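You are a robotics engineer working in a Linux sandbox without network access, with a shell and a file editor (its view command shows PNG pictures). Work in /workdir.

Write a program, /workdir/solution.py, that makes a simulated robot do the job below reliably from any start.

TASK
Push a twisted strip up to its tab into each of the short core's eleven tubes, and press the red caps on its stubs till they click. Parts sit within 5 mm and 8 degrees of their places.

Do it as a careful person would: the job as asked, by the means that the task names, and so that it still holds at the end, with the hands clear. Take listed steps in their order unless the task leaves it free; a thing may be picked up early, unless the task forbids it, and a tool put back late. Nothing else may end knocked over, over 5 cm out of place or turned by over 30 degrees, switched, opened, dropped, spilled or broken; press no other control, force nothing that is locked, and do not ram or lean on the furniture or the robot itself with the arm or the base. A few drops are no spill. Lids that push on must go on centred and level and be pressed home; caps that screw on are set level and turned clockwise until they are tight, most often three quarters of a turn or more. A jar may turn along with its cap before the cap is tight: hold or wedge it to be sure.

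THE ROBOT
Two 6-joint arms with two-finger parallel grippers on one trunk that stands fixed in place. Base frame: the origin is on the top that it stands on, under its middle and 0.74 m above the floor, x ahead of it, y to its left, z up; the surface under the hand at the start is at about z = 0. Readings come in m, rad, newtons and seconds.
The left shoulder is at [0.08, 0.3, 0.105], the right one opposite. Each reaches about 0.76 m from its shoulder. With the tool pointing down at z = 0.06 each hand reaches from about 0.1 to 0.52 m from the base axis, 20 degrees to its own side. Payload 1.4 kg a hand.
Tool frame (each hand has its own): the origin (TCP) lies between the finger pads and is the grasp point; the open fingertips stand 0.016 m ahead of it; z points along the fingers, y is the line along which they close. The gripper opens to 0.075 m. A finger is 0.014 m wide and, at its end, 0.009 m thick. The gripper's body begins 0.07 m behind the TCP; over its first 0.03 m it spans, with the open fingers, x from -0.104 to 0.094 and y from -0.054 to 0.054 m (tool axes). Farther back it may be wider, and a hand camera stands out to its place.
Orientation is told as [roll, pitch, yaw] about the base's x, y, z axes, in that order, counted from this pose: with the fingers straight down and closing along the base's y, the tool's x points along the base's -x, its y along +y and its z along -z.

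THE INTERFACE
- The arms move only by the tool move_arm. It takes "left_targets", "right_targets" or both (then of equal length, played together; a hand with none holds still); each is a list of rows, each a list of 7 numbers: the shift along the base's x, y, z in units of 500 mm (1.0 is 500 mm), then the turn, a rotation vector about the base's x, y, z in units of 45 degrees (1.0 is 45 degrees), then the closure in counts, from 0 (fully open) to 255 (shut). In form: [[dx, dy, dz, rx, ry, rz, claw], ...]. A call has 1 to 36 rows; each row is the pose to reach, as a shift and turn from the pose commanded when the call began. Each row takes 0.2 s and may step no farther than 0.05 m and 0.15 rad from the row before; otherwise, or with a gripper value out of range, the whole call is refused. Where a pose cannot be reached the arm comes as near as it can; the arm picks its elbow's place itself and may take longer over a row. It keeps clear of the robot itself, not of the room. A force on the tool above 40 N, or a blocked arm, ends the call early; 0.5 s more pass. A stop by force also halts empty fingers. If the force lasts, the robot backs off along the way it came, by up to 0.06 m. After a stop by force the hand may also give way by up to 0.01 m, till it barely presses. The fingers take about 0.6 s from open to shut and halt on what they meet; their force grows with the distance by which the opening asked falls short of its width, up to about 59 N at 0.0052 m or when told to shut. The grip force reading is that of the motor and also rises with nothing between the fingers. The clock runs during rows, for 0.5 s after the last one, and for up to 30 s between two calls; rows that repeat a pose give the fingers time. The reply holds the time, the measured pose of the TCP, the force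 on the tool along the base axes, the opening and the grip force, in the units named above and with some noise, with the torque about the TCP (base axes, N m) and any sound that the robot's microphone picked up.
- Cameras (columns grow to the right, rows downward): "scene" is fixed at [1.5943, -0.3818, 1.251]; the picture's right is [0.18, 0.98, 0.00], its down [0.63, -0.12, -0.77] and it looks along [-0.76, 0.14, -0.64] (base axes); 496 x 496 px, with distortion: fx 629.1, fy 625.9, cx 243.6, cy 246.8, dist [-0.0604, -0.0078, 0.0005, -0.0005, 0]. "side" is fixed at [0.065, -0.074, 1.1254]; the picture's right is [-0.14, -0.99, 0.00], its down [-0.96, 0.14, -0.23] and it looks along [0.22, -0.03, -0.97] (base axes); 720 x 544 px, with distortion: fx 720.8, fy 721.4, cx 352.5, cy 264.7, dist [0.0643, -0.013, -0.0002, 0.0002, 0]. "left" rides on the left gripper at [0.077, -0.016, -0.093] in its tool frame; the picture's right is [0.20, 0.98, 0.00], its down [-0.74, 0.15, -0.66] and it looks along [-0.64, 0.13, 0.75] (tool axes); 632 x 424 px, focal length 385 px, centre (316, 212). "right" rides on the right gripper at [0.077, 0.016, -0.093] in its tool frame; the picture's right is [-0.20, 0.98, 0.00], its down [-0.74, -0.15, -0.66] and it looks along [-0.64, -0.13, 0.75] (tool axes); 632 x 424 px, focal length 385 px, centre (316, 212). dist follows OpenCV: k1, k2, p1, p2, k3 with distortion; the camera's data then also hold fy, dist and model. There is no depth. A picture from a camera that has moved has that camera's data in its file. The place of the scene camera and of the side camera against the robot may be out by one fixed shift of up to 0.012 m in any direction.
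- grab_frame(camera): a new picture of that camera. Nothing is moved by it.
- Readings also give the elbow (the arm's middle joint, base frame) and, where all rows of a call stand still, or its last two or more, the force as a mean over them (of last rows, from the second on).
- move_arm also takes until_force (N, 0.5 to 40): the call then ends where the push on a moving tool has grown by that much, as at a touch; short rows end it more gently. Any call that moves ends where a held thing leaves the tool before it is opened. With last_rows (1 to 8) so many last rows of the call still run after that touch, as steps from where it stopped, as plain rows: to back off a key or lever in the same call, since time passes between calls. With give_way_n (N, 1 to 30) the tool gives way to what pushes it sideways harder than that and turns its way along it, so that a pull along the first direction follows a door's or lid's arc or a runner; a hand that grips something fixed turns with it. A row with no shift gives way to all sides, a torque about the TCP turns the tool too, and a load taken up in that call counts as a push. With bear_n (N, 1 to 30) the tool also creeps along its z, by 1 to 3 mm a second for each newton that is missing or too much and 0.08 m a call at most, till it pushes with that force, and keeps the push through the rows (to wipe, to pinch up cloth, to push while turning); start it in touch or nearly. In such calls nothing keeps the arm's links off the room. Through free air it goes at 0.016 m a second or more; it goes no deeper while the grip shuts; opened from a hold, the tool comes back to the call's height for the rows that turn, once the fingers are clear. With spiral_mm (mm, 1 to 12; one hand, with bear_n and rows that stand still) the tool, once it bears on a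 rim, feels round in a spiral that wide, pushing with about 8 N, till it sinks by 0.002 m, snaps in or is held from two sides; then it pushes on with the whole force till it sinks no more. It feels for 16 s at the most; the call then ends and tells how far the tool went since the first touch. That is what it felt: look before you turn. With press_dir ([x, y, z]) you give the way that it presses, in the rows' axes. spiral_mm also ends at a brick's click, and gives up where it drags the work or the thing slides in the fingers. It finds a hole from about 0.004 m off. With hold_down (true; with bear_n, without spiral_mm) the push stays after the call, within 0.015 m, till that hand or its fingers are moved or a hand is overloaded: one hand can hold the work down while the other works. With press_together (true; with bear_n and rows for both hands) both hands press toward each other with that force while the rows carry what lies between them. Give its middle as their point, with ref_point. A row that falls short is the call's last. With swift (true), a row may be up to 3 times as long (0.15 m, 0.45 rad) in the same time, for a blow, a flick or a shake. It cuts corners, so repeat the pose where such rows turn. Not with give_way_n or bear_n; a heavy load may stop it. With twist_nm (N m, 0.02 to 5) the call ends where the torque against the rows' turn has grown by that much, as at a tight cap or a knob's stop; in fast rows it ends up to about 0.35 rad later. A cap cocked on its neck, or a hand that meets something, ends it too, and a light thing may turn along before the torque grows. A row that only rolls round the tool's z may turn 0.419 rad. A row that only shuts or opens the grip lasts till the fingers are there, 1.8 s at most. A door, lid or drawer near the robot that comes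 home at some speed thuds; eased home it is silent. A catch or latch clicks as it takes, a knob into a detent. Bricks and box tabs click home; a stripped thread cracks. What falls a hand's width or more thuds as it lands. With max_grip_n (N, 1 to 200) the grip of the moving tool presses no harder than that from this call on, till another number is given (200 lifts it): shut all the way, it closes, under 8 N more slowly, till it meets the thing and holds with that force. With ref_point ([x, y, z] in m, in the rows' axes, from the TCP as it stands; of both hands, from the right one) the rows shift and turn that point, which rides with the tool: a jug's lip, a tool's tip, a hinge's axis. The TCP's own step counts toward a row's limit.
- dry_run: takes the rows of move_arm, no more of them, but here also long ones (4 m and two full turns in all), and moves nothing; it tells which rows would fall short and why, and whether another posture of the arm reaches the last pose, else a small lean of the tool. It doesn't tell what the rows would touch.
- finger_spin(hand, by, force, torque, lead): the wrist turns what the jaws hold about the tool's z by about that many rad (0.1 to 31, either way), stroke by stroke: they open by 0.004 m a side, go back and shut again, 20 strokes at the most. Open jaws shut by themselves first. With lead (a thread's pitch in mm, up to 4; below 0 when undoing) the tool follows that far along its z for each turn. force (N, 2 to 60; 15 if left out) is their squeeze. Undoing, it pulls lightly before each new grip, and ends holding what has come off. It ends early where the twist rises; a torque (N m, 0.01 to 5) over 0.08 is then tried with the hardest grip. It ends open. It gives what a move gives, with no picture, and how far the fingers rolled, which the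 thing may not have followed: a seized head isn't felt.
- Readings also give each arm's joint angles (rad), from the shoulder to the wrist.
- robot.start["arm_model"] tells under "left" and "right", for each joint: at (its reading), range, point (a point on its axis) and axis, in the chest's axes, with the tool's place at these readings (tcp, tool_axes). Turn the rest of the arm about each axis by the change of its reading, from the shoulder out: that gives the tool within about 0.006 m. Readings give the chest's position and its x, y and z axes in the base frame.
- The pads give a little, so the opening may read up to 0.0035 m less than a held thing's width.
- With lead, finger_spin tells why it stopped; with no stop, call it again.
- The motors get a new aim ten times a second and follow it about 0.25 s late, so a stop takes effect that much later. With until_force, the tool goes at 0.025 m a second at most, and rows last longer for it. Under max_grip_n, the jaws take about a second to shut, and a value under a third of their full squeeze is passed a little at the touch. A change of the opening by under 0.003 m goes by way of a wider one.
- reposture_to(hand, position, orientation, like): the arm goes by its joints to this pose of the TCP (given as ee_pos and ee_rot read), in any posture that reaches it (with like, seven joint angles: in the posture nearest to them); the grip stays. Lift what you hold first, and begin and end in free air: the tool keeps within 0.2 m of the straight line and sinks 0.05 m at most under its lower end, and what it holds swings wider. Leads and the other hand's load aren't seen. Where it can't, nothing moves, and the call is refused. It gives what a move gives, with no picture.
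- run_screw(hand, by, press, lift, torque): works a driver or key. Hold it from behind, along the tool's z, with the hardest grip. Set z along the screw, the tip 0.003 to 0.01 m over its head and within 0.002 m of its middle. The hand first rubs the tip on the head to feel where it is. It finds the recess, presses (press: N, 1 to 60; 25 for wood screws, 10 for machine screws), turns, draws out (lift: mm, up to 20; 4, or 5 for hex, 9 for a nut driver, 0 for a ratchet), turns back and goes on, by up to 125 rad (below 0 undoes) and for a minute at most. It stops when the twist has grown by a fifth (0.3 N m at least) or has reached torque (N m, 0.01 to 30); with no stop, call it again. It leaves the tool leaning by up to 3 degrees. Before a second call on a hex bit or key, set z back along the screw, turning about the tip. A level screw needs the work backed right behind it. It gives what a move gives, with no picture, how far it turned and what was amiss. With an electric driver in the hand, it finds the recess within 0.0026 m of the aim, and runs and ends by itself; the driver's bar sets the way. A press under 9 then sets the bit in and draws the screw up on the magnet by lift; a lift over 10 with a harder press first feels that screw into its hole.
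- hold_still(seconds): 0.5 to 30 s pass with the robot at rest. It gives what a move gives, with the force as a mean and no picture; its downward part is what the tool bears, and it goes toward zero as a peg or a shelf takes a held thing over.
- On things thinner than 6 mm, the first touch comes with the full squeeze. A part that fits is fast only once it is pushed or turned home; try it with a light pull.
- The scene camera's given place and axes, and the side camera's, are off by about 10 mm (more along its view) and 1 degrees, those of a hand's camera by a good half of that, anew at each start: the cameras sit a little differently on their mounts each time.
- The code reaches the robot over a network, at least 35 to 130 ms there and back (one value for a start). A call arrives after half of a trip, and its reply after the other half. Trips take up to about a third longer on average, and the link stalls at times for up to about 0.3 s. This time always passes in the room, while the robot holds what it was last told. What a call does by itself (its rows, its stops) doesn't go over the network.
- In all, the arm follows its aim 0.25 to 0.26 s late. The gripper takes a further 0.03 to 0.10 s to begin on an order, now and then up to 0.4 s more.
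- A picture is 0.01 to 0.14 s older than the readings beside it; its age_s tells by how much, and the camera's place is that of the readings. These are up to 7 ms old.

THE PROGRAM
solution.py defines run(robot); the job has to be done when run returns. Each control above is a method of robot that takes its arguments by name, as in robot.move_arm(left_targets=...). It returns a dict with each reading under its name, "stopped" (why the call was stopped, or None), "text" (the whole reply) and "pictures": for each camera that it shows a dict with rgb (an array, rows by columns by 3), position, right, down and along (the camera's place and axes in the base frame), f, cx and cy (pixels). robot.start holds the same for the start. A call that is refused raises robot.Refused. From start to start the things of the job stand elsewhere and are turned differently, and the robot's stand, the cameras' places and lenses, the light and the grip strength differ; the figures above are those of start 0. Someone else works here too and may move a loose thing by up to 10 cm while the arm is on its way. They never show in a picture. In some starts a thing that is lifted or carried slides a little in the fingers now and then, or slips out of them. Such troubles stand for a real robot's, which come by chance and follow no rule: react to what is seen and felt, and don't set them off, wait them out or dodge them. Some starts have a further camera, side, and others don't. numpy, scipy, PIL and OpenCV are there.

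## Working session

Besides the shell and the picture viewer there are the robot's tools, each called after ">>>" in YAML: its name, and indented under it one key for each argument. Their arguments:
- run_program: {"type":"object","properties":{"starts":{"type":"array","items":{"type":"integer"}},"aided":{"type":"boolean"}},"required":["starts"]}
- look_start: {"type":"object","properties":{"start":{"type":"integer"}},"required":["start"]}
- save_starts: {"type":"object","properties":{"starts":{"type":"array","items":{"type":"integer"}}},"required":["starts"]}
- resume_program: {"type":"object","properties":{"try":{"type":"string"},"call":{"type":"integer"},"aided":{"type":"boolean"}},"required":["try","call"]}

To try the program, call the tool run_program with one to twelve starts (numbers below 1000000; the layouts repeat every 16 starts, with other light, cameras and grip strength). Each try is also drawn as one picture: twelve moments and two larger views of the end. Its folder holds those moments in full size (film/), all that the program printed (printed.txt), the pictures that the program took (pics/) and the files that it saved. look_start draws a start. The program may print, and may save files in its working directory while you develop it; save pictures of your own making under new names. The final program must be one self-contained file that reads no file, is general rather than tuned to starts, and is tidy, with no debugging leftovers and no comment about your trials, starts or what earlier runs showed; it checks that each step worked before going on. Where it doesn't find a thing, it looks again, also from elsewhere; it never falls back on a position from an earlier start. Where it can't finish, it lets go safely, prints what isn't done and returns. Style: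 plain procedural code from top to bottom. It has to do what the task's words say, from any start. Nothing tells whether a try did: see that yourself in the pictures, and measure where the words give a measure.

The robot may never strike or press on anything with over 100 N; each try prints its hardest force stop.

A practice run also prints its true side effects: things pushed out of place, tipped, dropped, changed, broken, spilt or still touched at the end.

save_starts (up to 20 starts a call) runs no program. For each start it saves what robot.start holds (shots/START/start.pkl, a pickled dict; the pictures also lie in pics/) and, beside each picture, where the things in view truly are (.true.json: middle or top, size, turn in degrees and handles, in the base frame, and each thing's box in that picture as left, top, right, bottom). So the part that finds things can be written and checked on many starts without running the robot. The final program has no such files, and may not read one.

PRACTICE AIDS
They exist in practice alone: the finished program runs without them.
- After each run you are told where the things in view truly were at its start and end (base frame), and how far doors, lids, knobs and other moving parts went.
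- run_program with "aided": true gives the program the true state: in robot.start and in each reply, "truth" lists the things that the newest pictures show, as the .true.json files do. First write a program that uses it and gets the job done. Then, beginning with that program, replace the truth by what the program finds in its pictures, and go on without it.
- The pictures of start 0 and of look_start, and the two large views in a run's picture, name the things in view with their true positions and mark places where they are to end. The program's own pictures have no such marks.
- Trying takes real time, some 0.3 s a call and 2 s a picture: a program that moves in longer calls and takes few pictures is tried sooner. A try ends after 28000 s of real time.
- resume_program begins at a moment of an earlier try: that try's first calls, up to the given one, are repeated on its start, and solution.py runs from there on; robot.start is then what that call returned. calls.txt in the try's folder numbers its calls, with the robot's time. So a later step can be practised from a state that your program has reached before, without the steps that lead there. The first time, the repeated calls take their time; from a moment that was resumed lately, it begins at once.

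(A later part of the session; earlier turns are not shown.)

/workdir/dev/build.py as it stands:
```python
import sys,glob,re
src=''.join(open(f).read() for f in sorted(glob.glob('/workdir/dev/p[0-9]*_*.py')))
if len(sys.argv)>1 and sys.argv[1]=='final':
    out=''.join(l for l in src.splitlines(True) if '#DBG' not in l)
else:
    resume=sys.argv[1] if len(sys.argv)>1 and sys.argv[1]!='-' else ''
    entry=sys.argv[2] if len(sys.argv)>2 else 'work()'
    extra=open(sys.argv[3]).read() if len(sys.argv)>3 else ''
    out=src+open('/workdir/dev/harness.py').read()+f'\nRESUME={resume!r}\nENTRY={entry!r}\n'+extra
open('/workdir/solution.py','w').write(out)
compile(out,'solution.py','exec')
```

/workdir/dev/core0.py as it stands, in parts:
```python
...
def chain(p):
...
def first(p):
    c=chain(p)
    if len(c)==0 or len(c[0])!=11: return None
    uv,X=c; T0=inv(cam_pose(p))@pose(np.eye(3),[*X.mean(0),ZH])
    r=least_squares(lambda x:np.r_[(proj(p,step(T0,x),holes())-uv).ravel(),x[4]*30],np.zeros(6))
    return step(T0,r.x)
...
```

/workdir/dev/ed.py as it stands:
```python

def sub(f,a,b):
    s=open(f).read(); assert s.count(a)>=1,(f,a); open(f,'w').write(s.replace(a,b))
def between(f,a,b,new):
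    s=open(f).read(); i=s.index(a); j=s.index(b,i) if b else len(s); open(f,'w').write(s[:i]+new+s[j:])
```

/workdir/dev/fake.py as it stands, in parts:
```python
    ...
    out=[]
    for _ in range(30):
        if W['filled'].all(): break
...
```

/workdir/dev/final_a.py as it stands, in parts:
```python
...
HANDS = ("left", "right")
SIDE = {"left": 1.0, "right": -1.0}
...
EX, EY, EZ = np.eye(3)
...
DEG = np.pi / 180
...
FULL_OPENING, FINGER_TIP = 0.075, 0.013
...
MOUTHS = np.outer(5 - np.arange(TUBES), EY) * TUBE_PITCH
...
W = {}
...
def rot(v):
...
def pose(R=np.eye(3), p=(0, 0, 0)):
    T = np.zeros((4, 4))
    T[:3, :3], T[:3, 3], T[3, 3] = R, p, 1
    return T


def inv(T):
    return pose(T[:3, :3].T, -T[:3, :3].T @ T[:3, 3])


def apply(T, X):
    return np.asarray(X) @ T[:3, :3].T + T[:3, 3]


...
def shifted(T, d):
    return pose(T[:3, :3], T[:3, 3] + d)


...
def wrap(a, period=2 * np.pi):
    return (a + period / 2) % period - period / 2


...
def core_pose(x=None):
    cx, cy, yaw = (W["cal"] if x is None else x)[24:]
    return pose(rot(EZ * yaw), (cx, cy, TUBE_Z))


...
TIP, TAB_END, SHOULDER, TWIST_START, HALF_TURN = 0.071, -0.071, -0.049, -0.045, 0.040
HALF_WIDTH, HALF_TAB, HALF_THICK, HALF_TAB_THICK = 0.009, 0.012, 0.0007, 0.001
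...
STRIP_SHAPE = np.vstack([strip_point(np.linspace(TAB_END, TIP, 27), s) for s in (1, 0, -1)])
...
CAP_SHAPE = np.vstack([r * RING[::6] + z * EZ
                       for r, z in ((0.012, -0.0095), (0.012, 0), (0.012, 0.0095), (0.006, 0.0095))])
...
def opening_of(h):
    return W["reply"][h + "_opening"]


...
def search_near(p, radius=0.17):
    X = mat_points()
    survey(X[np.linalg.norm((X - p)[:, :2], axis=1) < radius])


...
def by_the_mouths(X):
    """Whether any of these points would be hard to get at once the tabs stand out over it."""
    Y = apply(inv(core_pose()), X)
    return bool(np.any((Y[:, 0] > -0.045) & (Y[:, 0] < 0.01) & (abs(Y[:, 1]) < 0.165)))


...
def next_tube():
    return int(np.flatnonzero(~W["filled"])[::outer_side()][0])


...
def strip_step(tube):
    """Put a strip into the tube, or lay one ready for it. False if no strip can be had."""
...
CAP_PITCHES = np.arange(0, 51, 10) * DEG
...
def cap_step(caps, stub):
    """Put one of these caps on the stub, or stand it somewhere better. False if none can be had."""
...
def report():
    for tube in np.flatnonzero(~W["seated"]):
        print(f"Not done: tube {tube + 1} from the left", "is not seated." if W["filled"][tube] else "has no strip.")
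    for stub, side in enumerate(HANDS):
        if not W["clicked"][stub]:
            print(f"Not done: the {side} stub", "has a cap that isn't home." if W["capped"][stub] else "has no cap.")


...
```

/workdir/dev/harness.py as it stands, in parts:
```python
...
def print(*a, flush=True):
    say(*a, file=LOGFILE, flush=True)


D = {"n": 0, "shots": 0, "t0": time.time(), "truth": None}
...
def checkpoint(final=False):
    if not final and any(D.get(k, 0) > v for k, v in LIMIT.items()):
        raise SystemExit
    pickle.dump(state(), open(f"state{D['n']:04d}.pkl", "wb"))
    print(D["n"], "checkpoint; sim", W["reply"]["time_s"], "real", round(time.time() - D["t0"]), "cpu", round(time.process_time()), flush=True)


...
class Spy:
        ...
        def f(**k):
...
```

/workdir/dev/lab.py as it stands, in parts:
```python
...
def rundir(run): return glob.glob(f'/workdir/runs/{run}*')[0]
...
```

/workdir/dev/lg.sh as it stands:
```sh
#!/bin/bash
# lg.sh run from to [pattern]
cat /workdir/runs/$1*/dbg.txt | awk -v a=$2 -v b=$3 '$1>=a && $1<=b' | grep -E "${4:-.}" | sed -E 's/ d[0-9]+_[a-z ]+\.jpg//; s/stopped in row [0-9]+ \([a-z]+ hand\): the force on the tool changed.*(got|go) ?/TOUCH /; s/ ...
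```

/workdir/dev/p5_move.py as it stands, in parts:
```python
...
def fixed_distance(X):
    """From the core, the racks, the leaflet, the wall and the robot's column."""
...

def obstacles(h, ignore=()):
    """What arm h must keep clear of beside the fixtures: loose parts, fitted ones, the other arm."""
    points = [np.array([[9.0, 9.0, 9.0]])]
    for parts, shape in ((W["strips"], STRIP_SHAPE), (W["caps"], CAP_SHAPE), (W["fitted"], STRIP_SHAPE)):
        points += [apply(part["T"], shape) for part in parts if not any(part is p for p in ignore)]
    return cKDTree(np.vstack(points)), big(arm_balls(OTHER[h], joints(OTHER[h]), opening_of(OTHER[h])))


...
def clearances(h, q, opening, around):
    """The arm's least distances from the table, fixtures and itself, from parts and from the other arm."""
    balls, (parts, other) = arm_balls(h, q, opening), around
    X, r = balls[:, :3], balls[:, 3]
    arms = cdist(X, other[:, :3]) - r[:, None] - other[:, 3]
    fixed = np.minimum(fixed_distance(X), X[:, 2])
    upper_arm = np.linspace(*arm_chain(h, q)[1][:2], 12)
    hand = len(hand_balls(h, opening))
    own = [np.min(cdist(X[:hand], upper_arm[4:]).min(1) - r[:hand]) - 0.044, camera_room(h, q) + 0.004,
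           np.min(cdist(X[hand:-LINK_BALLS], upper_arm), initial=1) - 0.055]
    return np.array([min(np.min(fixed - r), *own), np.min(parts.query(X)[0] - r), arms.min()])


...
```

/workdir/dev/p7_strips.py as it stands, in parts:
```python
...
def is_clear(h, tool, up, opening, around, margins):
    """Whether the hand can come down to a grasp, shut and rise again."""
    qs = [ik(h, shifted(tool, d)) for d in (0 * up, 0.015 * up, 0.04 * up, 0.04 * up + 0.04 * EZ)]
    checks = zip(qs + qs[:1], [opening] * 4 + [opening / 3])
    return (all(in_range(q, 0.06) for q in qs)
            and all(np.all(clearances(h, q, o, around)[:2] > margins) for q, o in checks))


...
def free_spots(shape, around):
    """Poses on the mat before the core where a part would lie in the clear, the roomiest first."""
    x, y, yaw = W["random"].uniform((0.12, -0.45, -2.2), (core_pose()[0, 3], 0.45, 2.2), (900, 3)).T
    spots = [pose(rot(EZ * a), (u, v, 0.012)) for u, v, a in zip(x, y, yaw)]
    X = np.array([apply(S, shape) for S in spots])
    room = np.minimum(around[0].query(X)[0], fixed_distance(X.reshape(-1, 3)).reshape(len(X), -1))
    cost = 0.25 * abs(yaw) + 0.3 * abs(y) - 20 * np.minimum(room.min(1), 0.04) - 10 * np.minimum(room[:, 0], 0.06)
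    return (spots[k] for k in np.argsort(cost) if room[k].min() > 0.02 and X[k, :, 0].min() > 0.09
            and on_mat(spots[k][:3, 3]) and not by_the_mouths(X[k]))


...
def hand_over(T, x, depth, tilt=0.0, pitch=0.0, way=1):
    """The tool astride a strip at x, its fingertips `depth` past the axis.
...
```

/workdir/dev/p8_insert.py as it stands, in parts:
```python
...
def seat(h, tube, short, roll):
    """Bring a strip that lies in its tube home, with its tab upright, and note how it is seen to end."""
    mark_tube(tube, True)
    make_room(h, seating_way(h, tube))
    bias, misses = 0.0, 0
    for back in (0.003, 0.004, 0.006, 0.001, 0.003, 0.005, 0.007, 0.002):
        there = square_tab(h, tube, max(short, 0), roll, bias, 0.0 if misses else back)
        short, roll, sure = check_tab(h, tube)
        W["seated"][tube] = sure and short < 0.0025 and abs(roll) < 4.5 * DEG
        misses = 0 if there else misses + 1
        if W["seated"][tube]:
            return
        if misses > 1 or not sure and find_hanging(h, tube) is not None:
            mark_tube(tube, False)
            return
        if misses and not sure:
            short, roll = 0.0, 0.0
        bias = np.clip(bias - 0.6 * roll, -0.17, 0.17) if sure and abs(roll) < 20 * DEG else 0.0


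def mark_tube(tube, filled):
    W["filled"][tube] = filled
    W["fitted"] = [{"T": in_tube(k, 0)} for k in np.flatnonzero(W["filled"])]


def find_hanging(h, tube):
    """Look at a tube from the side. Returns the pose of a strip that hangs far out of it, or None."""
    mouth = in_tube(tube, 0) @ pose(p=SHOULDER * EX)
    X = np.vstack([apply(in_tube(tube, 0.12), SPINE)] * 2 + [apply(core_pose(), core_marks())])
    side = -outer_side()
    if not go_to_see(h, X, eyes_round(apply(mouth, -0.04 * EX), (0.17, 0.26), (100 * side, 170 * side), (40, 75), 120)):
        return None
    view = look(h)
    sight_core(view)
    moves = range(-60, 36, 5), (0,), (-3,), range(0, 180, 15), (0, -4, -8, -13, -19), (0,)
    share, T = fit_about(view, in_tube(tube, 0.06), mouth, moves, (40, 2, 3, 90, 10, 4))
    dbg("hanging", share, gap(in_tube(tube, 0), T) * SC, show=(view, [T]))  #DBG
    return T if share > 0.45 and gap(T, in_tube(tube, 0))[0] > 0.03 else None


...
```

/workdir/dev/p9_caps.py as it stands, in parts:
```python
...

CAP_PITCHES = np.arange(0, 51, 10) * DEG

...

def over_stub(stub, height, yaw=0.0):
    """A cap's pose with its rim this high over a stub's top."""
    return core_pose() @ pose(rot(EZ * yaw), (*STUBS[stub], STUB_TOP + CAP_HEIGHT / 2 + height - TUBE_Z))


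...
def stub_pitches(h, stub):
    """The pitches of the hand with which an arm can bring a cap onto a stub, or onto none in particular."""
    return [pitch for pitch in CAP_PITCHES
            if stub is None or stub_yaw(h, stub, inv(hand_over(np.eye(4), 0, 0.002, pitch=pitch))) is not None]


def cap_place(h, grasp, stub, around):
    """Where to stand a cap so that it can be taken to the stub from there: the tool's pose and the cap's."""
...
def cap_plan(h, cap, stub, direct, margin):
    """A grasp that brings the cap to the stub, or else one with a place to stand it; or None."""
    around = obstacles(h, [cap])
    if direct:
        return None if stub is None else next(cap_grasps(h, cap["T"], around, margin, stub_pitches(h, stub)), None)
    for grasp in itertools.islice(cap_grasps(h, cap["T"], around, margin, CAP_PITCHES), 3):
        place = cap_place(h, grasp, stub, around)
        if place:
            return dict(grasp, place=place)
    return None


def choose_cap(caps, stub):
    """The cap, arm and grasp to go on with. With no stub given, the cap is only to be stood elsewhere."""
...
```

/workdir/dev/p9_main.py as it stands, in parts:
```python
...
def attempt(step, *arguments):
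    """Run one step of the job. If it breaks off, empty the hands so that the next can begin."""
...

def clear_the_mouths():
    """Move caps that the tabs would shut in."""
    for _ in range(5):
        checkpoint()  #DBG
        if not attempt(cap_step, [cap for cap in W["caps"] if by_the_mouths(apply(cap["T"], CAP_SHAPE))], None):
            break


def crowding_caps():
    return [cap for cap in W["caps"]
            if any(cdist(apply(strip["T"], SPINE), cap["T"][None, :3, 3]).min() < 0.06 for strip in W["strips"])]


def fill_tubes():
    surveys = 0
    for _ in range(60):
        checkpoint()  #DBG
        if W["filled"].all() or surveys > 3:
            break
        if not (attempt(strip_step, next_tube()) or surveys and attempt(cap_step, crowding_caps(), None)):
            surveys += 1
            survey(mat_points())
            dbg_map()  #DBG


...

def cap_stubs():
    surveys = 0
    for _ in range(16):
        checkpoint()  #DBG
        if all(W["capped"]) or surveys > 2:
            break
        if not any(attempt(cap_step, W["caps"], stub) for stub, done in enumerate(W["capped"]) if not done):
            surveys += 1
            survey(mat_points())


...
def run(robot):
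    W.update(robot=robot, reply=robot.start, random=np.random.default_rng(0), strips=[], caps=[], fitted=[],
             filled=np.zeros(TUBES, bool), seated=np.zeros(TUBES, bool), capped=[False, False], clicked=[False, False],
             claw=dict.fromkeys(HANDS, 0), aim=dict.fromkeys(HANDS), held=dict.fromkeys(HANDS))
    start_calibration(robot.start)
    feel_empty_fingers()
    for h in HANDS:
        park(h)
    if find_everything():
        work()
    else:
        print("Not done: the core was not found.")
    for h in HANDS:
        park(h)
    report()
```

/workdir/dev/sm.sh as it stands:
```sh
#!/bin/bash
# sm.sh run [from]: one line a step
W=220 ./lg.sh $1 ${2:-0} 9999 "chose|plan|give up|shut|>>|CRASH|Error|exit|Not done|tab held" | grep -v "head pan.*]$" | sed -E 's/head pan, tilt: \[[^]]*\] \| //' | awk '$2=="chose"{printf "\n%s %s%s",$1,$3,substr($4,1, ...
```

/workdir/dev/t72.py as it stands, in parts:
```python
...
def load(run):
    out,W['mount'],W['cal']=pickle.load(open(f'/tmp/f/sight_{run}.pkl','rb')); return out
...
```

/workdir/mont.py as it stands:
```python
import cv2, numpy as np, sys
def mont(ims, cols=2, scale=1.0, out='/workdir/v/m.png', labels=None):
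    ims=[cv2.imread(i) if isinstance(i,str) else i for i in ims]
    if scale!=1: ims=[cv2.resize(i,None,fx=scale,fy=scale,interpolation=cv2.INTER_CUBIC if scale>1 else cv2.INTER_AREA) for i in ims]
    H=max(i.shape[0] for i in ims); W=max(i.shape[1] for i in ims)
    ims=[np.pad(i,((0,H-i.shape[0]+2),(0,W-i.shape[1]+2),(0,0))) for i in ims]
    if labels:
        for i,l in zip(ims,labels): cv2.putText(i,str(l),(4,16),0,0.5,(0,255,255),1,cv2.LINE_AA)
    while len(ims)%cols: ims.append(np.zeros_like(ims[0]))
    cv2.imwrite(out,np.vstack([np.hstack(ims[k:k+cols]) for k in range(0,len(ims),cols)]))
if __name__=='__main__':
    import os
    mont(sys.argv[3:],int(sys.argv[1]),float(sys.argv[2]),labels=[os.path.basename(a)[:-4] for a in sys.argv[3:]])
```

```bash
cd /workdir/dev; cat > /tmp/e1.py <<'EOF'
from ed import *
sub('p5_move.py','''def obstacles(h, ignore=()):
    """What arm h must keep clear of beside the fixtures: loose parts, fitted ones, the other arm."""
    points = [np.array([[9.0, 9.0, 9.0]])]
    for parts, shape in ((W["strips"], STRIP_SHAPE), (W["caps"], CAP_SHAPE), (W["fitted"], STRIP_SHAPE)):
''','''def tab_distance(X):
    """From the tabs that stand out of the tubes."""
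    Y = apply(inv(core_pose()), X)
    across = np.min(abs(Y[:, 1:2] - MOUTHS[W["filled"], 1]), 1, initial=1)
    d = np.c_[abs(Y[:, 0]) - (SHOULDER - TAB_END), across - 0.003, abs(Y[:, 2] + 0.0015) - HALF_TAB]
    return np.linalg.norm(np.maximum(d, 0), axis=1) + np.minimum(d.max(1), 0)


def obstacles(h, ignore=()):
    """What arm h must keep clear of beside the fixtures: loose parts and the other arm."""
    points = [np.array([[9.0, 9.0, 9.0]])]
    for parts, shape in ((W["strips"], STRIP_SHAPE), (W["caps"], CAP_SHAPE)):
''')
sub('p5_move.py','fixed = np.minimum(fixed_distance(X), X[:, 2])','fixed = np.minimum.reduce([fixed_distance(X), tab_distance(X), X[:, 2]])')
sub('p5_move.py',"from the table, fixtures and itself, from parts and","from the table, fixtures, tabs and itself, from parts and")
between('p8_insert.py','def mark_tube','def find_hanging','')
sub('p8_insert.py','mark_tube(tube, True)','W["filled"][tube] = True')
sub('p8_insert.py','mark_tube(tube, False)','W["filled"][tube] = False')
sub('p9_main.py',' fitted=[],','')
sub('p7_strips.py','''    room = np.minimum(around[0].query(X)[0], fixed_distance(X.reshape(-1, 3)).reshape(len(X), -1))
''','''    fixed = np.minimum(fixed_distance(np.vstack(X)), tab_distance(np.vstack(X)))
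    room = np.minimum(around[0].query(X)[0], fixed.reshape(len(X), -1))
''')
EOF
PYTHONPATH=.:$PYTHONPATH python /tmp/e1.py; grep -n "fitted\"\|mark_tube" *.py; cat > /tmp/a.py <<'EOF'
from lab import *
s=pickle.load(open(rundir('036_start69')+'/'+sorted(f for f in os.listdir(rundir('036_start69')) if f.startswith('state'))[-1],'rb')); W.update(s)
W['strips']=[];W['caps']=[];W['cal'][:24]=0
def grasps(h,T,around,pitches,backs,slant):
    for back,pitch,yaw,opening in itertools.product(backs,pitches,np.arange(-180,180,15)*DEG,(0.036,)):
        S=pose(rot(EZ*yaw),T[:3,3]); tool=hand_over(S,-back*np.sign(pitch),0.002,pitch=pitch)
        up=-tool[:3,2] if slant else EZ
        if is_clear(h,tool,up,opening,around,(0.001,0.001)): yield (h[0],round(pitch/DEG),round(yaw/DEG),back)
for cx,cy in ((0.31,0.095),(0.36,-0.155),(0.36,0.0)):
  W['cal'][24:]=cx,cy,0
  for name,pitches,backs,slant in (('old',CAP_PITCHES,(0,),0),('back',np.array([36,40,43])*DEG,(0,0.004),1),('neg',np.array([-20,-30,-38])*DEG,(0,0.004),1)):
    for x in (-0.013,-0.02,-0.027,-0.034):
      out=''
      for y in np.linspace(0.145,-0.145,9):
        T=pose(p=(cx+x,cy+y,0.0095)); g=[next(grasps(h,T,obstacles(h),pitches,backs,slant),None) for h in HANDS]
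        out+=''.join(a[0] if a else '-' for a in g)+' '
      print(cx,cy,name,x,out)
EOF
PYTHONPATH=.:$PYTHONPATH python /tmp/a.py
```

```text
final_a.py:918:    for parts, shape in ((W["strips"], STRIP_SHAPE), (W["caps"], CAP_SHAPE), (W["fitted"], STRIP_SHAPE)):
final_a.py:1791:    mark_tube(tube, True)
final_a.py:1802:            mark_tube(tube, False)
final_a.py:1809:def mark_tube(tube, filled):
final_a.py:1811:    W["fitted"] = [{"T": in_tube(k, 0)} for k in np.flatnonzero(W["filled"])]
0.31 0.095 old -0.013 -- -- -- -- -- -- -- -- -- 
0.31 0.095 old -0.02 -- -- -- -- -- -- -- -- -- 
0.31 0.095 old -0.027 -- -- -- -- -- -- -- -- -- 
0.31 0.095 old -0.034 -- -- -- -- -- -- -- -- l- 
0.31 0.095 back -0.013 -- -- -- -- -- -- -- -- -- 
0.31 0.095 back -0.02 -- -- -- -- -- -- -- -- -- 
0.31 0.095 back -0.027 -- -- -- -- -- -- -- -- -- 
0.31 0.095 back -0.034 -- l- l- l- lr -r -- -- lr 
0.31 0.095 neg -0.013 -- -- -- -- -- -- -- -- -- 
0.31 0.095 neg -0.02 -- -- l- -r -r lr lr lr lr 
0.31 0.095 neg -0.027 -- l- l- lr lr lr lr lr lr 
0.31 0.095 neg -0.034 l- l- l- l- lr lr lr lr lr 
0.36 -0.155 old -0.013 -- -- -- -- -- -- -- -- -- 
0.36 -0.155 old -0.02 -- -- -- -- -- -- -- -- -- 
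0.36 -0.155 old -0.027 -- -- -- -- -- -- -- -- -- 
0.36 -0.155 old -0.034 -r -- -- -- -- -- -- -- -- 
0.36 -0.155 back -0.013 -- -- -- -- -- -- -- -- -- 
0.36 -0.155 back -0.02 -- -- -- -- -- -- -- -- -- 
0.36 -0.155 back -0.027 -- -- -- -- -- -- -- -- -- 
0.36 -0.155 back -0.034 lr lr lr lr -r -r -r -r -r 
0.36 -0.155 neg -0.013 -- -- -- -- -- -- -- -- -- 
0.36 -0.155 neg -0.02 -- l- l- lr -- -- -- -- -- 
0.36 -0.155 neg -0.027 lr lr lr lr -- -- -- -- -- 
0.36 -0.155 neg -0.034 lr lr lr lr -r -r -r -- -- 
0.36 0.0 old -0.013 -- -- -- -- -- -- -- -- -- 
0.36 0.0 old -0.02 -- -- -- -- -- -- -- -- -- 
0.36 0.0 old -0.027 -- -- -- -- -- -- -- -- -- 
0.36 0.0 old -0.034 -- -- -- -- -- -- -- -- -- 
0.36 0.0 back -0.013 -- -- -- -- -- -- -- -- -- 
0.36 0.0 back -0.02 -- -- -- -- -- -- -- -- -- 
0.36 0.0 back -0.027 -- -- -- -- -- -- -- -- -- 
0.36 0.0 back -0.034 l- lr lr lr lr lr lr lr -r 
0.36 0.0 neg -0.013 -- -- -- -- -- -- -- -- -- 
0.36 0.0 neg -0.02 -- lr l- -r -- l- -r lr -- 
0.36 0.0 neg -0.027 -- lr lr lr lr lr lr lr -- 
0.36 0.0 neg -0.034 l- lr lr lr lr lr lr lr -r 
```

```bash
cd /workdir/dev; cat > /tmp/e1.py <<'EOF'
from ed import *
between('p9_caps.py','CAP_PITCHES =','def over_stub','''CAP_PITCHES, CAP_YAWS = np.arange(0, 41, 10) * DEG, np.arange(-180, 180, 15) * DEG


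def cap_grasp(T, pitch, yaw, opening, short=0.0):
    """A grasp on a standing cap, with the fingertips `short` of its middle on the side to which the hand leans."""
    S = pose(rot(EZ * yaw), T[:3, 3])
    tool = hand_over(S, -short * np.sign(pitch), 0.002, pitch=pitch)
    return {"tool": tool, "up": EZ, "opening": opening, "shape": CAP_SHAPE, "pitch": pitch,
            "info": (round(pitch / DEG), round(yaw / DEG), opening, short),  #DBG
            "grip": inv(tool) @ S, "grips": (inv(tool) @ S,) * 2}


def cap_grasps(h, T, around, margin, pitches, variety=0.0):
    """Clear grasps from above, the best first."""
    def cost(pitch, yaw, opening):
        return 3 * abs(pitch - 0.15) + abs(wrap(yaw - natural)) / 2 - 40 * opening + variety * W["random"].random()

    natural = np.arctan2(T[1, 3] - 0.3 * SIDE[h], T[0, 3] - 0.06) / 2
    for choice in sorted(itertools.product(pitches, CAP_YAWS, (0.046, 0.036)), key=lambda c: cost(*c)):
        grasp = cap_grasp(T, *choice)
        if is_clear(h, grasp["tool"], EZ, grasp["opening"], around, (max(margin, 0.001), margin)):
            yield grasp


def low_grasps(h, T, around, margin):
    """Clear grasps that come in aslant to a cap by the mouths, and draw it out from under the tabs."""
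    for short, pitch, yaw in itertools.product((0, 0.004), np.array([40, -30, -38, -20]) * DEG, CAP_YAWS):
        grasp = cap_grasp(T, pitch, yaw, 0.036, short)
        grasp.update(up=-grasp["tool"][:3, 2], out=0.005 * EZ - 0.025 * core_pose()[:3, 0])
        if (is_clear(h, grasp["tool"], grasp["up"], 0.036, around, (0.001, margin))
                and is_clear(h, shifted(grasp["tool"], grasp["out"]), EZ, 0.024, around, (0.001, margin))):
            yield grasp


''')
between('p9_caps.py','''    around = obstacles(h, [cap])
    if direct:''','        place = cap_place(h, grasp, stub, around)','''    T, around, variety = cap["T"], obstacles(h, [cap]), max(cap["fails"] - 1.3, 0) / 2
    if direct:
        return None if stub is None else next(cap_grasps(h, T, around, margin, stub_pitches(h, stub), variety), None)
    low = low_grasps(h, T, around, margin) if by_the_mouths(apply(T, CAP_SHAPE)) else ()
    for grasp in itertools.chain(itertools.islice(cap_grasps(h, T, around, margin, CAP_PITCHES, variety), 3),
                                 itertools.islice(low, 4)):
''')
between('p9_main.py','def clear_the_mouths','def crowding_caps','''def soon_shut_in_caps():
    return [cap for cap in W["caps"] if by_the_mouths(apply(cap["T"], CAP_SHAPE))]


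''')
sub('p9_main.py','''def fill_tubes():
    surveys = 0
    for _ in range(60):''','''def fill_tubes():
    """Fill the tubes in turn. Caps are moved if the tabs would shut them in, or if they bar the last strips."""
    surveys = 0
    for _ in range(70):''')
sub('p9_main.py','''        if not (attempt(strip_step, next_tube()) or surveys and attempt(cap_step, crowding_caps(), None)):''',
'''        if not (attempt(cap_step, soon_shut_in_caps(), None) or attempt(strip_step, next_tube())
                or surveys and attempt(cap_step, crowding_caps(), None)):''')
sub('p9_main.py','for _ in range(16):','for _ in range(30):')
sub('p9_main.py','    clear_the_mouths()\n','')
sub('p9_main.py','''            break
    cap_stubs()
''','''            break
    cap_stubs()
    attempt(inspect_tabs)
''')
EOF
PYTHONPATH=.:$PYTHONPATH python /tmp/e1.py; python build.py final; python unused.py; python build.py; cat > /tmp/a.py <<'EOF'
from lab import *
s=pickle.load(open(rundir('036_start69')+'/'+sorted(f for f in os.listdir(rundir('036_start69')) if f.startswith('state'))[-1],'rb')); W.update(s)
W['strips']=[];W['cal'][:24]=0
for cx,cy in ((0.31,0.095),(0.36,-0.155)):
    W['cal'][24:]=cx,cy,0
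    for x in (-0.02,-0.027,-0.034,-0.042,-0.05):
      out='';t=time.time()
      for y in np.linspace(0.145,-0.145,7):
        W['caps']=[dict(T=pose(p=(cx+x,cy+y,0.0095)),fails=0,whole=True)]
        j=choose_cap(W['caps'],1); out+=(j[1][0]+str(j[2]['info'][:2]).replace(' ','')+'*'*('place' in j[2]) if j else '--')+' '
      print(cx,cy,x,out,round(time.time()-t))
EOF
PYTHONPATH=.:$PYTHONPATH python /tmp/a.py
```

```text
unused top {'run'}
2304 lines []
0.31 0.095 -0.02 -- l(-30,-165)* l(-30,-165)* r(-20,-180)* r(-20,-180)* r(-20,-180)* r(-30,-180)*  9
0.31 0.095 -0.027 -- l(-30,-165)* l(-30,-165)* l(-30,-165)* r(-20,-180)* r(-20,-180)* l(-20,-180)*  13
0.31 0.095 -0.034 l(-30,-150)* l(-30,-150)* l(-30,-165)* l(-20,-165)* l(-20,-165)* r(-20,-180)* r(-20,165)*  13
0.31 0.095 -0.042 l(-30,-150)* l(40,0)* l(40,0)* l(40,0)* l(-20,-180)* r(-20,150)* r(40,15)  14
0.31 0.095 -0.05 l(40,15) l(40,0) l(40,0) l(40,0) l(40,-15) r(40,-15) r(40,30)  1
0.36 -0.155 -0.02 -- r(-30,165)* l(-30,-180)* -- -- -- --  12
0.36 -0.155 -0.027 r(-20,165)* r(-30,165)* r(-30,165)* -- -- -- --  11
0.36 -0.155 -0.034 r(-20,165)* r(-30,150)* r(-30,165)* r(-30,150)* r(-30,150)* -- --  10
0.36 -0.155 -0.042 r(40,-15) r(40,0)* r(40,0)* r(40,0)* r(40,0)* r(40,0)* r(40,15)  6
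0.36 -0.155 -0.05 r(10,150) r(40,15) r(40,15) r(40,0) r(40,0) r(40,0) r(40,0)  2
```

```bash
cd /workdir/dev; cat > /tmp/x.py <<'EOF'
def again():
    D["n"]=905
    W.update(strips=[],caps=[],capped=[True,False],clicked=[True,False],aim=dict.fromkeys(HANDS))
    W["filled"][:]=True; W["seated"][:]=True
    W["reply"]=W["robot"].hold_still(seconds=0.5)
    W["claw"]={h:255*(1-opening_of(h)/FULL_OPENING) for h in HANDS}
    W["claw"]={h:float(np.clip(c,0,255)) for h,c in W["claw"].items()}
    search_near(np.array([0.28,0.18,0]),0.1)
    cap_stubs()
    attempt(inspect_tabs)
    report()
EOF
python build.py /workdir/runs/038_start101/state0074.pkl 'again()' /tmp/x.py
```

```text
(no output)
```

>>> resume_program:
  try: "037_start101"
  call: 905
  aided: true

```text
start 101: the program ran to its end; ended at 2250 s after 331 calls; force stops 0; side effects: pressed on sc holder left with the arm or base; picture: runs/039_start101/film.png
truly, at the start (base frame, m): tabbed strip middle [0.309, 0.477, 0.03], turned 0.0 degrees; tabbed strip middle [0.182, 0.242, 0.009], turned -100.0 degrees; tabbed strip middle [0.309, 0.411, 0.03], turned 0.0 degrees; tabbed strip middle [0.186, 0.412, 0.009], turned 90.0 degrees; tabbed strip middle [0.228, 0.544, 0.009], turned 6.0 degrees; tabbed strip middle [0.292, 0.054, 0.009], turned -95.0 degrees; tabbed strip middle [0.162, 0.034, 0.009], turned -32.0 degrees; tabbed strip middle [0.173, -0.091, 0.01], turned -160.0 degrees; tabbed strip middle [0.201, -0.136, 0.019], turned -13.0 degrees; tabbed strip middle [0.307, -0.347, 0.01], turned 45.0 degrees; tabbed strip middle [0.309, -0.256, 0.03], turned 0.0 degrees; red dust cap middle [0.167, 0.055, 0.01], turned 141.0 degrees; red dust cap middle [0.287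, 0.182, 0.01], turned -26.0 degrees; leaflet middle [0.579, 0.076, 0.133], turned -91.0 degrees
truly, at the end (base frame, m): tabbed strip middle [0.309, 0.477, 0.03], turned 0.0 degrees; tabbed strip middle [0.182, 0.242, 0.009], turned -100.0 degrees; tabbed strip middle [0.359, 0.207, 0.043], turned -1.0 degrees; tabbed strip middle [0.186, 0.412, 0.009], turned 90.0 degrees; tabbed strip middle [0.359, 0.235, 0.043], turned 0.0 degrees; tabbed strip middle [0.214, 0.074, 0.009], turned -58.0 degrees; tabbed strip middle [0.174, 0.038, 0.009], turned -42.0 degrees; tabbed strip middle [0.242, 0.167, 0.016], turned 19.0 degrees; tabbed strip middle [0.157, -0.11, 0.009], turned -107.0 degrees; tabbed strip middle [0.359, 0.039, 0.043], turned 0.0 degrees; tabbed strip middle [0.359, 0.067, 0.043], turned 0.0 degrees; red dust cap middle [0.365, -0.04, 0.081], turned -110.0 degrees; red dust cap middle [0.27, 0.192, 0.01], turned -39.0 degrees; leaflet middle [0.615, -0.152, 0.133], turned -112.0 degrees
truly, parts that move: brown mailer left inner wall turns from 90 (shut) to 0 (open) degrees: 0 at the start, 0 to 0 on the way, 0 at the end; brown mailer left wall top turns from 90 (shut) to 0 (open) degrees: 0 at the start, 0 to 0 on the way, 0 at the end; brown mailer left lid wing turns from 90 (shut) to 0 (open) degrees: 0 at the start, 0 to 0 on the way, 0 at the end; brown mailer left back ear turns from 90 (shut) to 0 (open) degrees: 0 at the start, 0 to 0 on the way, 0 at the end
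```

```bash
cd /workdir/dev; W=150 ./lg.sh 039_start101 900 1200 | grep -v "head pan" | head -70
```

```text
906   >> hardest press of base, trunk or arm so far: 148 N
907   >> hardest press of base, trunk or arm so far: 148 N
908 sim 1683.9 real 745 cpu 3
908 chose cap 1 left [0.277,0.199,0.01] False 
909   >> hardest press of base, trunk or arm so far: 148 N
910 close False 0.8614 [0.279,0.196,0.01] 0 0
911   >> hardest press of base, trunk or arm so far: 148 N
912 scan False 0.8614 [0.279,0.196,0.01] 0 0
912 plan 4.337e-18 None None 
913   >> hardest press of base, trunk or arm so far: 148 N
914 fallen 0.7027 0.4267 0.07253 [0.277,0.194,0.015] [0.733,0.68,-0.003] [([0.173, 0.061, 0.01], 0), ([0.27, 0.192, 0.01], 0)]
914 sim 1695.7 real 757 cpu 8
914 chose cap 1 left [0.279,0.196,0.01] False 
915   >> hardest press of base, trunk or arm so far: 148 N
916 close False 0.7938 [0.279,0.196,0.01] 0 0
917   >> hardest press of base, trunk or arm so far: 148 N
918 scan False 0.7938 [0.279,0.196,0.01] 0 0
918 plan 4.337e-18 None None 
919   >> hardest press of base, trunk or arm so far: 148 N
920 fallen 0.6757 0.4 0.09793 [0.276,0.199,0.015] [-0.508,0.861,-0.001] [([0.173, 0.061, 0.01], 0), ([0.27, 0.192, 0.01], 0)]
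920 sim 1705.3 real 768 cpu 13
920 chose cap 1 left [0.279,0.196,0.01] False 
921   >> hardest press of base, trunk or arm so far: 148 N
922 close False 0.8073 [0.279,0.196,0.01] 0 0
923   >> hardest press of base, trunk or arm so far: 148 N
924 scan False 0.8073 [0.279,0.196,0.01] 0 0
924 plan 4.337e-18 None None 
925   >> hardest press of base, trunk or arm so far: 148 N
926 fallen 0.7838 0.3867 0.08286 [0.282,0.197,0.005] [0.55,0.835,-0.001] [([0.173, 0.061, 0.01], 0), ([0.27, 0.192, 0.01], 0)]
926 sim 1716.4 real 781 cpu 19
927   >> hardest press of base, trunk or arm so far: 148 N
929   >> hardest press of base, trunk or arm so far: 148 N
931   >> hardest press of base, trunk or arm so far: 148 N
933   >> hardest press of base, trunk or arm so far: 148 N
935   >> hardest press of base, trunk or arm so far: 148 N
937   >> hardest press of base, trunk or arm so far: 148 N
939   >> hardest press of base, trunk or arm so far: 148 N
941   >> hardest press of base, trunk or arm so far: 148 N
943   >> hardest press of base, trunk or arm so far: 148 N
945   >> hardest press of base, trunk or arm so far: 148 N
947   >> hardest press of base, trunk or arm so far: 148 N
948 sim 1787.9 real 851 cpu 49
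948 chose cap 1 left [0.181,0.061,0.01] False 
949   >> hardest press of base, trunk or arm so far: 148 N
950 close True 0.9695 [0.183,0.06,0.01] 0.000216 0.1069
950 plan 0.0004054 (20, -120, 0.046, 0.0) False 
951   >> hardest press of base, trunk or arm so far: 148 N
952   >> hardest press of base, trunk or arm so far: 148 N
953   >> hardest press of base, trunk or arm so far: 148 N
953 down 0.9015 [-0.285,0.212,0.0] [-0.3, 2.9, 11.4] 
954   >> hardest press of base, trunk or arm so far: 148 N
954 at grasp [-0.5,-0.2,-1.3,0.2,0.0,-0.3] 
955   >> hardest press of base, trunk or arm so far: 148 N
955 shut 0.0225 60.1 True [-0.255,0.143,-0.719,0.344,0.041,-0.174] 
956   >> hardest press of base, trunk or arm so far: 148 N
957   >> hardest press of base, trunk or arm so far: 148 N
958   >> hardest press of base, trunk or arm so far: 148 N
959   >> hardest press of base, trunk or arm so far: 148 N
960   >> hardest press of base, trunk or arm so far: 148 N
962 cap grip 2 (array([2., 5.]), np.float32(1.5491207), np.float32(2.5890973)) 1 0.9559 [-5.5,-0.8,-1.5,-0.1,-0.2,-0.0] [([0.359, -0.039, 0.11], 1), (
962 cap side 0.2796
963   >> hardest press of base, trunk or arm so far: 148 N
964   >> hardest press of base, trunk or arm so far: 148 N
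965   >> hardest press of base, trunk or arm so far: 148 N
966   >> hardest press of base, trunk or arm so far: 148 N
966 over [-0.1,-0.4,1.8] 
967   >> hardest press of base, trunk or arm so far: 148 N
967 sunk [0.5,-0.2,-7.2] [-2.1, 2.0, -0.5] 
968   >> heard: snap | hardest press of base, trunk or arm so far: 148 N
968 press True [-0.1,-0.6,-1.5] [-0.2, -0.4, 8.3] 
```

```bash
cd /workdir/runs/039_start101; python /workdir/mont.py 3 0.45 d0910_close.jpg d0914_fallen.jpg d0926_fallen.jpg
```

```text
(no output)
```

View /workdir/v/m.png

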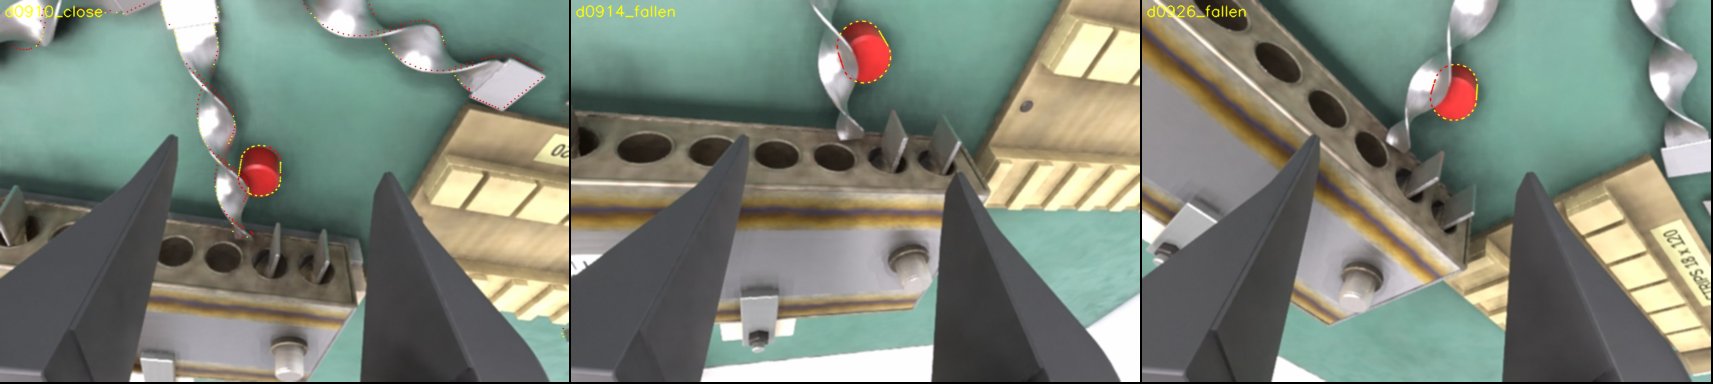

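```bash
cd /workdir/dev; cat > /tmp/x.py <<'EOF'
def work():
    for _ in range(12):
        if W["filled"][:4].all(): break
        strip_step(next_tube())
    for _ in range(5):
        checkpoint()
        if not cap_step(soon_shut_in_caps(), None): break
    attempt(inspect_tabs)
def report(): pass
EOF
python build.py - 'work()' /tmp/x.py
```

```text
(no output)
```

>>> run_program:
  starts: [101,100]
  aided: true

```text
start 101: the program ran to its end; ended at 562 s after 326 calls; force stops 1, the hardest at 47 N; side effects: none; picture: runs/040_start101/film.png
truly, at the start (base frame, m): tabbed strip middle [0.309, 0.477, 0.03], turned 0.0 degrees; tabbed strip middle [0.182, 0.242, 0.009], turned -100.0 degrees; tabbed strip middle [0.309, 0.411, 0.03], turned 0.0 degrees; tabbed strip middle [0.186, 0.412, 0.009], turned 90.0 degrees; tabbed strip middle [0.228, 0.544, 0.009], turned 6.0 degrees; tabbed strip middle [0.292, 0.054, 0.009], turned -95.0 degrees; tabbed strip middle [0.162, 0.034, 0.009], turned -32.0 degrees; tabbed strip middle [0.173, -0.091, 0.01], turned -160.0 degrees; tabbed strip middle [0.201, -0.136, 0.019], turned -13.0 degrees; tabbed strip middle [0.307, -0.347, 0.01], turned 45.0 degrees; tabbed strip middle [0.309, -0.256, 0.03], turned 0.0 degrees; red dust cap middle [0.167, 0.055, 0.01], turned 141.0 degrees; red dust cap middle [0.287, 0.182, 0.01], turned -26.0 degrees; leaflet middle [0.579, 0.076, 0.133], turned -91.0 degrees
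truly, at the end (base frame, m): tabbed strip middle [0.309, 0.477, 0.03], turned 0.0 degrees; tabbed strip middle [0.182, 0.242, 0.009], turned -100.0 degrees; tabbed strip middle [0.359, 0.206, 0.043], turned 0.0 degrees; tabbed strip middle [0.186, 0.412, 0.009], turned 90.0 degrees; tabbed strip middle [0.359, 0.235, 0.043], turned 0.0 degrees; tabbed strip middle [0.359, 0.179, 0.043], turned 0.0 degrees; tabbed strip middle [0.19, 0.053, 0.009], turned -68.0 degrees; tabbed strip middle [0.359, 0.152, 0.043], turned -1.0 degrees; tabbed strip middle [0.201, -0.136, 0.019], turned -13.0 degrees; tabbed strip middle [0.307, -0.347, 0.01], turned 45.0 degrees; tabbed strip middle [0.309, -0.256, 0.03], turned 0.0 degrees; red dust cap middle [0.164, 0.064, 0.01], turned 147.0 degrees; red dust cap middle [0.287, 0.182, 0.01], turned -26.0 degrees; leaflet middle [0.579, 0.076, 0.133], turned -91.0 degrees

start 100: the program ran to its end; ended at 386 s after 213 calls; force stops 0; side effects: none; picture: runs/040_start100/film.png
truly, at the start (base frame, m): tabbed strip middle [0.359, 0.377, 0.03], turned 0.0 degrees; tabbed strip middle [0.359, 0.344, 0.03], turned 0.0 degrees; tabbed strip middle [0.326, 0.483, 0.009], turned 49.0 degrees; tabbed strip middle [0.216, 0.361, 0.009], turned 91.0 degrees; tabbed strip middle [0.281, 0.038, 0.009], turned -15.0 degrees; tabbed strip middle [0.191, 0.169, 0.009], turned 61.0 degrees; tabbed strip middle [0.291, -0.174, 0.01], turned -178.0 degrees; tabbed strip middle [0.359, -0.257, 0.03], turned 0.0 degrees; tabbed strip middle [0.303, -0.083, 0.01], turned -129.0 degrees; tabbed strip middle [0.347, -0.412, 0.01], turned 6.0 degrees; tabbed strip middle [0.359, -0.356, 0.03], turned 0.0 degrees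; red dust cap middle [0.33, 0.121, 0.01], turned -37.0 degrees; red dust cap middle [0.2, -0.138, 0.01], turned 11.0 degrees; leaflet middle [0.639, -0.005, 0.133], turned -90.0 degrees
truly, at the end (base frame, m): tabbed strip middle [0.409, 0.107, 0.043], turned 0.0 degrees; tabbed strip middle [0.409, 0.079, 0.043], turned 0.0 degrees; tabbed strip middle [0.409, 0.135, 0.043], turned 0.0 degrees; tabbed strip middle [0.216, 0.361, 0.009], turned 91.0 degrees; tabbed strip middle [0.409, 0.052, 0.043], turned 0.0 degrees; tabbed strip middle [0.191, 0.169, 0.009], turned 61.0 degrees; tabbed strip middle [0.291, -0.174, 0.01], turned -178.0 degrees; tabbed strip middle [0.359, -0.257, 0.03], turned 0.0 degrees; tabbed strip middle [0.303, -0.083, 0.01], turned -129.0 degrees; tabbed strip middle [0.347, -0.412, 0.01], turned 6.0 degrees; tabbed strip middle [0.359, -0.356, 0.03], turned 0.0 degrees; red dust cap middle [0.33, 0.121, 0.01], turned -37.0 degrees; red dust cap middle [0.2, -0.138, 0.01], turned 11.0 degrees
```

```bash
cd /workdir/dev; for r in 040_start101 040_start100; do n=$(grep -m1 "chose cap" /workdir/runs/$r/dbg.txt | cut -d' ' -f1); W=130 ./lg.sh $r ${n:-9999} 9999 | grep -v "head pan" | head -36; echo; done
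```

```text
187 tab True 0.8499 [0.2,0.8,-1.4,0.1,-0.0,-0.1] [(0.409, 0.043, 180)]
187 sim 336.0 real 275 cpu 46
187 chose cap None left [0.329,0.117,0.01] True 
189 close False 0 [0.329,0.117,0.01] 1.658e-05 -0.003118
191 scan False 0 [0.329,0.117,0.01] 1.658e-05 -0.003118
191 sim 344.2 real 282 cpu 49
191 chose cap None left [0.321,0.116,0.01] True 
193 close False 0 [0.321,0.116,0.01] 0 0
195 scan False 0 [0.321,0.116,0.01] 0 0
203 sim 367.5 real 303 cpu 56
203 sim 367.5 real 303 cpu 56
205 tab True 0.9427 [0.1,0.5,-1.4,0.5,0.0,0.0] [(0.409, 0.043, 180)]
205 sim 373.1 real 307 cpu 57
207 tab True 0.908 [0.0,0.4,-1.4,0.3,0.0,0.0] [(0.409, 0.043, 0)]
207 sim 374.9 real 310 cpu 58
209 tab True 0.887 [0.3,-0.0,-1.4,0.2,0.0,0.0] [(0.409, 0.043, 0)]
209 sim 376.7 real 312 cpu 59
211 tab True 0.8436 [0.2,0.8,-1.4,-0.1,0.0,-0.1] [(0.409, 0.043, 180)]
213 sim 386.2 real 319 cpu 60
```

```bash
cd /workdir/dev; ./sm.sh 040_start101; grep -n -B6 -A3 "stopped in" /workdir/runs/040_start101/dbg.txt | grep -v "head pan" | cut -c1-220 | tail -24; cd /workdir/runs/040_start100; python /workdir/mont.py 3 0.45 d0189_close.jpg d0191_scan.jpg d0195_scan.jpg
```

```text
53 0l (-0.063,24,5,1,0.001,0.024,24) [59 TOUCH  ] 0.0007 s s
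95 1l (-0.063,0,15,1,0.001,0.015,3) 0.001 s s s s s s
177 2l (0.04,24,-3,1,0.003,0.02,22) 0.0039 [187 the held thing] GIVEUP@187 False
196 2l (-0.063,-8,5,1,0.005,0.035,84) 0.0222 [211 the force on] GIVEUP@211 True
218 2l (-0.063,24,5,1,0.001,0.023,22) 0.0006 s s s
270 3l (-0.063,8,15,1,0.001,0.015,-3) 0.0007 s s
19-55 plan 0.0001604 (-0.063, 24, 5, 1, 0.001, 0.024, 24) False 
20:59   >> stopped in row 4 (left hand): the force on the tool changed by as much as was asked; the commanded pose now lies on the row's line, as far along as the tool got
21-59 down 6.311 [-0.212,0.511,0.237] [0.7, -2.3, 6.1] 
22-60 at grasp [-1.9,-0.0,-6.2,-0.0,0.0,0.3] 
23-61 shut 0.0007 60.1 True [-2.6,4.7,-6.6,-1.2,-0.1,0.3] 
--
68-177 chose 2 left [0.302,0.058,0.009] -93.79 46.63 False 
69-180 close True 193.7 [0.303,0.056,0.009] -94.53 45.65 d0180_close.jpg
70-180 plan 0.0001406 (0.04, 24, -3, 1, 0.003, 0.02, 22) True 
71-183 down 3.822 [0.123,0.549,0.031] [-6.3, -1.4, 11.8] 
72-184 at grasp [0.3,0.3,-5.0,-0.1,-0.0,0.0] 
73-185 shut 0.0039 60.1 True [0.5,-0.3,-5.1,-0.3,0.1,-1.5] 
74:187   >> stopped in row 5 (left hand): the held thing left the tool; the commanded pose is now the measured one
75-187 give up False [0.261,0.044,0.088] 
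76-196 chose 2 left [0.171,0.036,0.01] -30.3 71.33 False 
77-198 scan True 242 [0.171,0.035,0.009] -31.06 76.41 d0198_scan.jpg
78-198 plan 0.0009502 (-0.063, -8, 5, 1, 0.005, 0.035, 84) True 
79-202 down 3.929 [-0.589,0.54,-0.034] [1.9, -0.1, 23.4] 
80-203 at grasp [-0.2,-0.1,-4.7,0.1,-0.1,0.4] 
81-204 shut 0.0222 60.2 True [-0.1,0.8,-4.5,-0.5,0.1,0.6] 
82:211   >> stopped in row 3 (left hand): the force on the tool passed its limit at 47 N (the readings are from after the stop); the commanded pose is now the measured one
83-211 down 17.74 [-0.2,1.7,0.0] [-2.1, -0.5, 16.9] 
84-211 give up True [0.19,0.072,0.035] 
85-215 down 0.9162 [-0.957,0.6,0.0] [0.8, -1.1, 16.3] 
```

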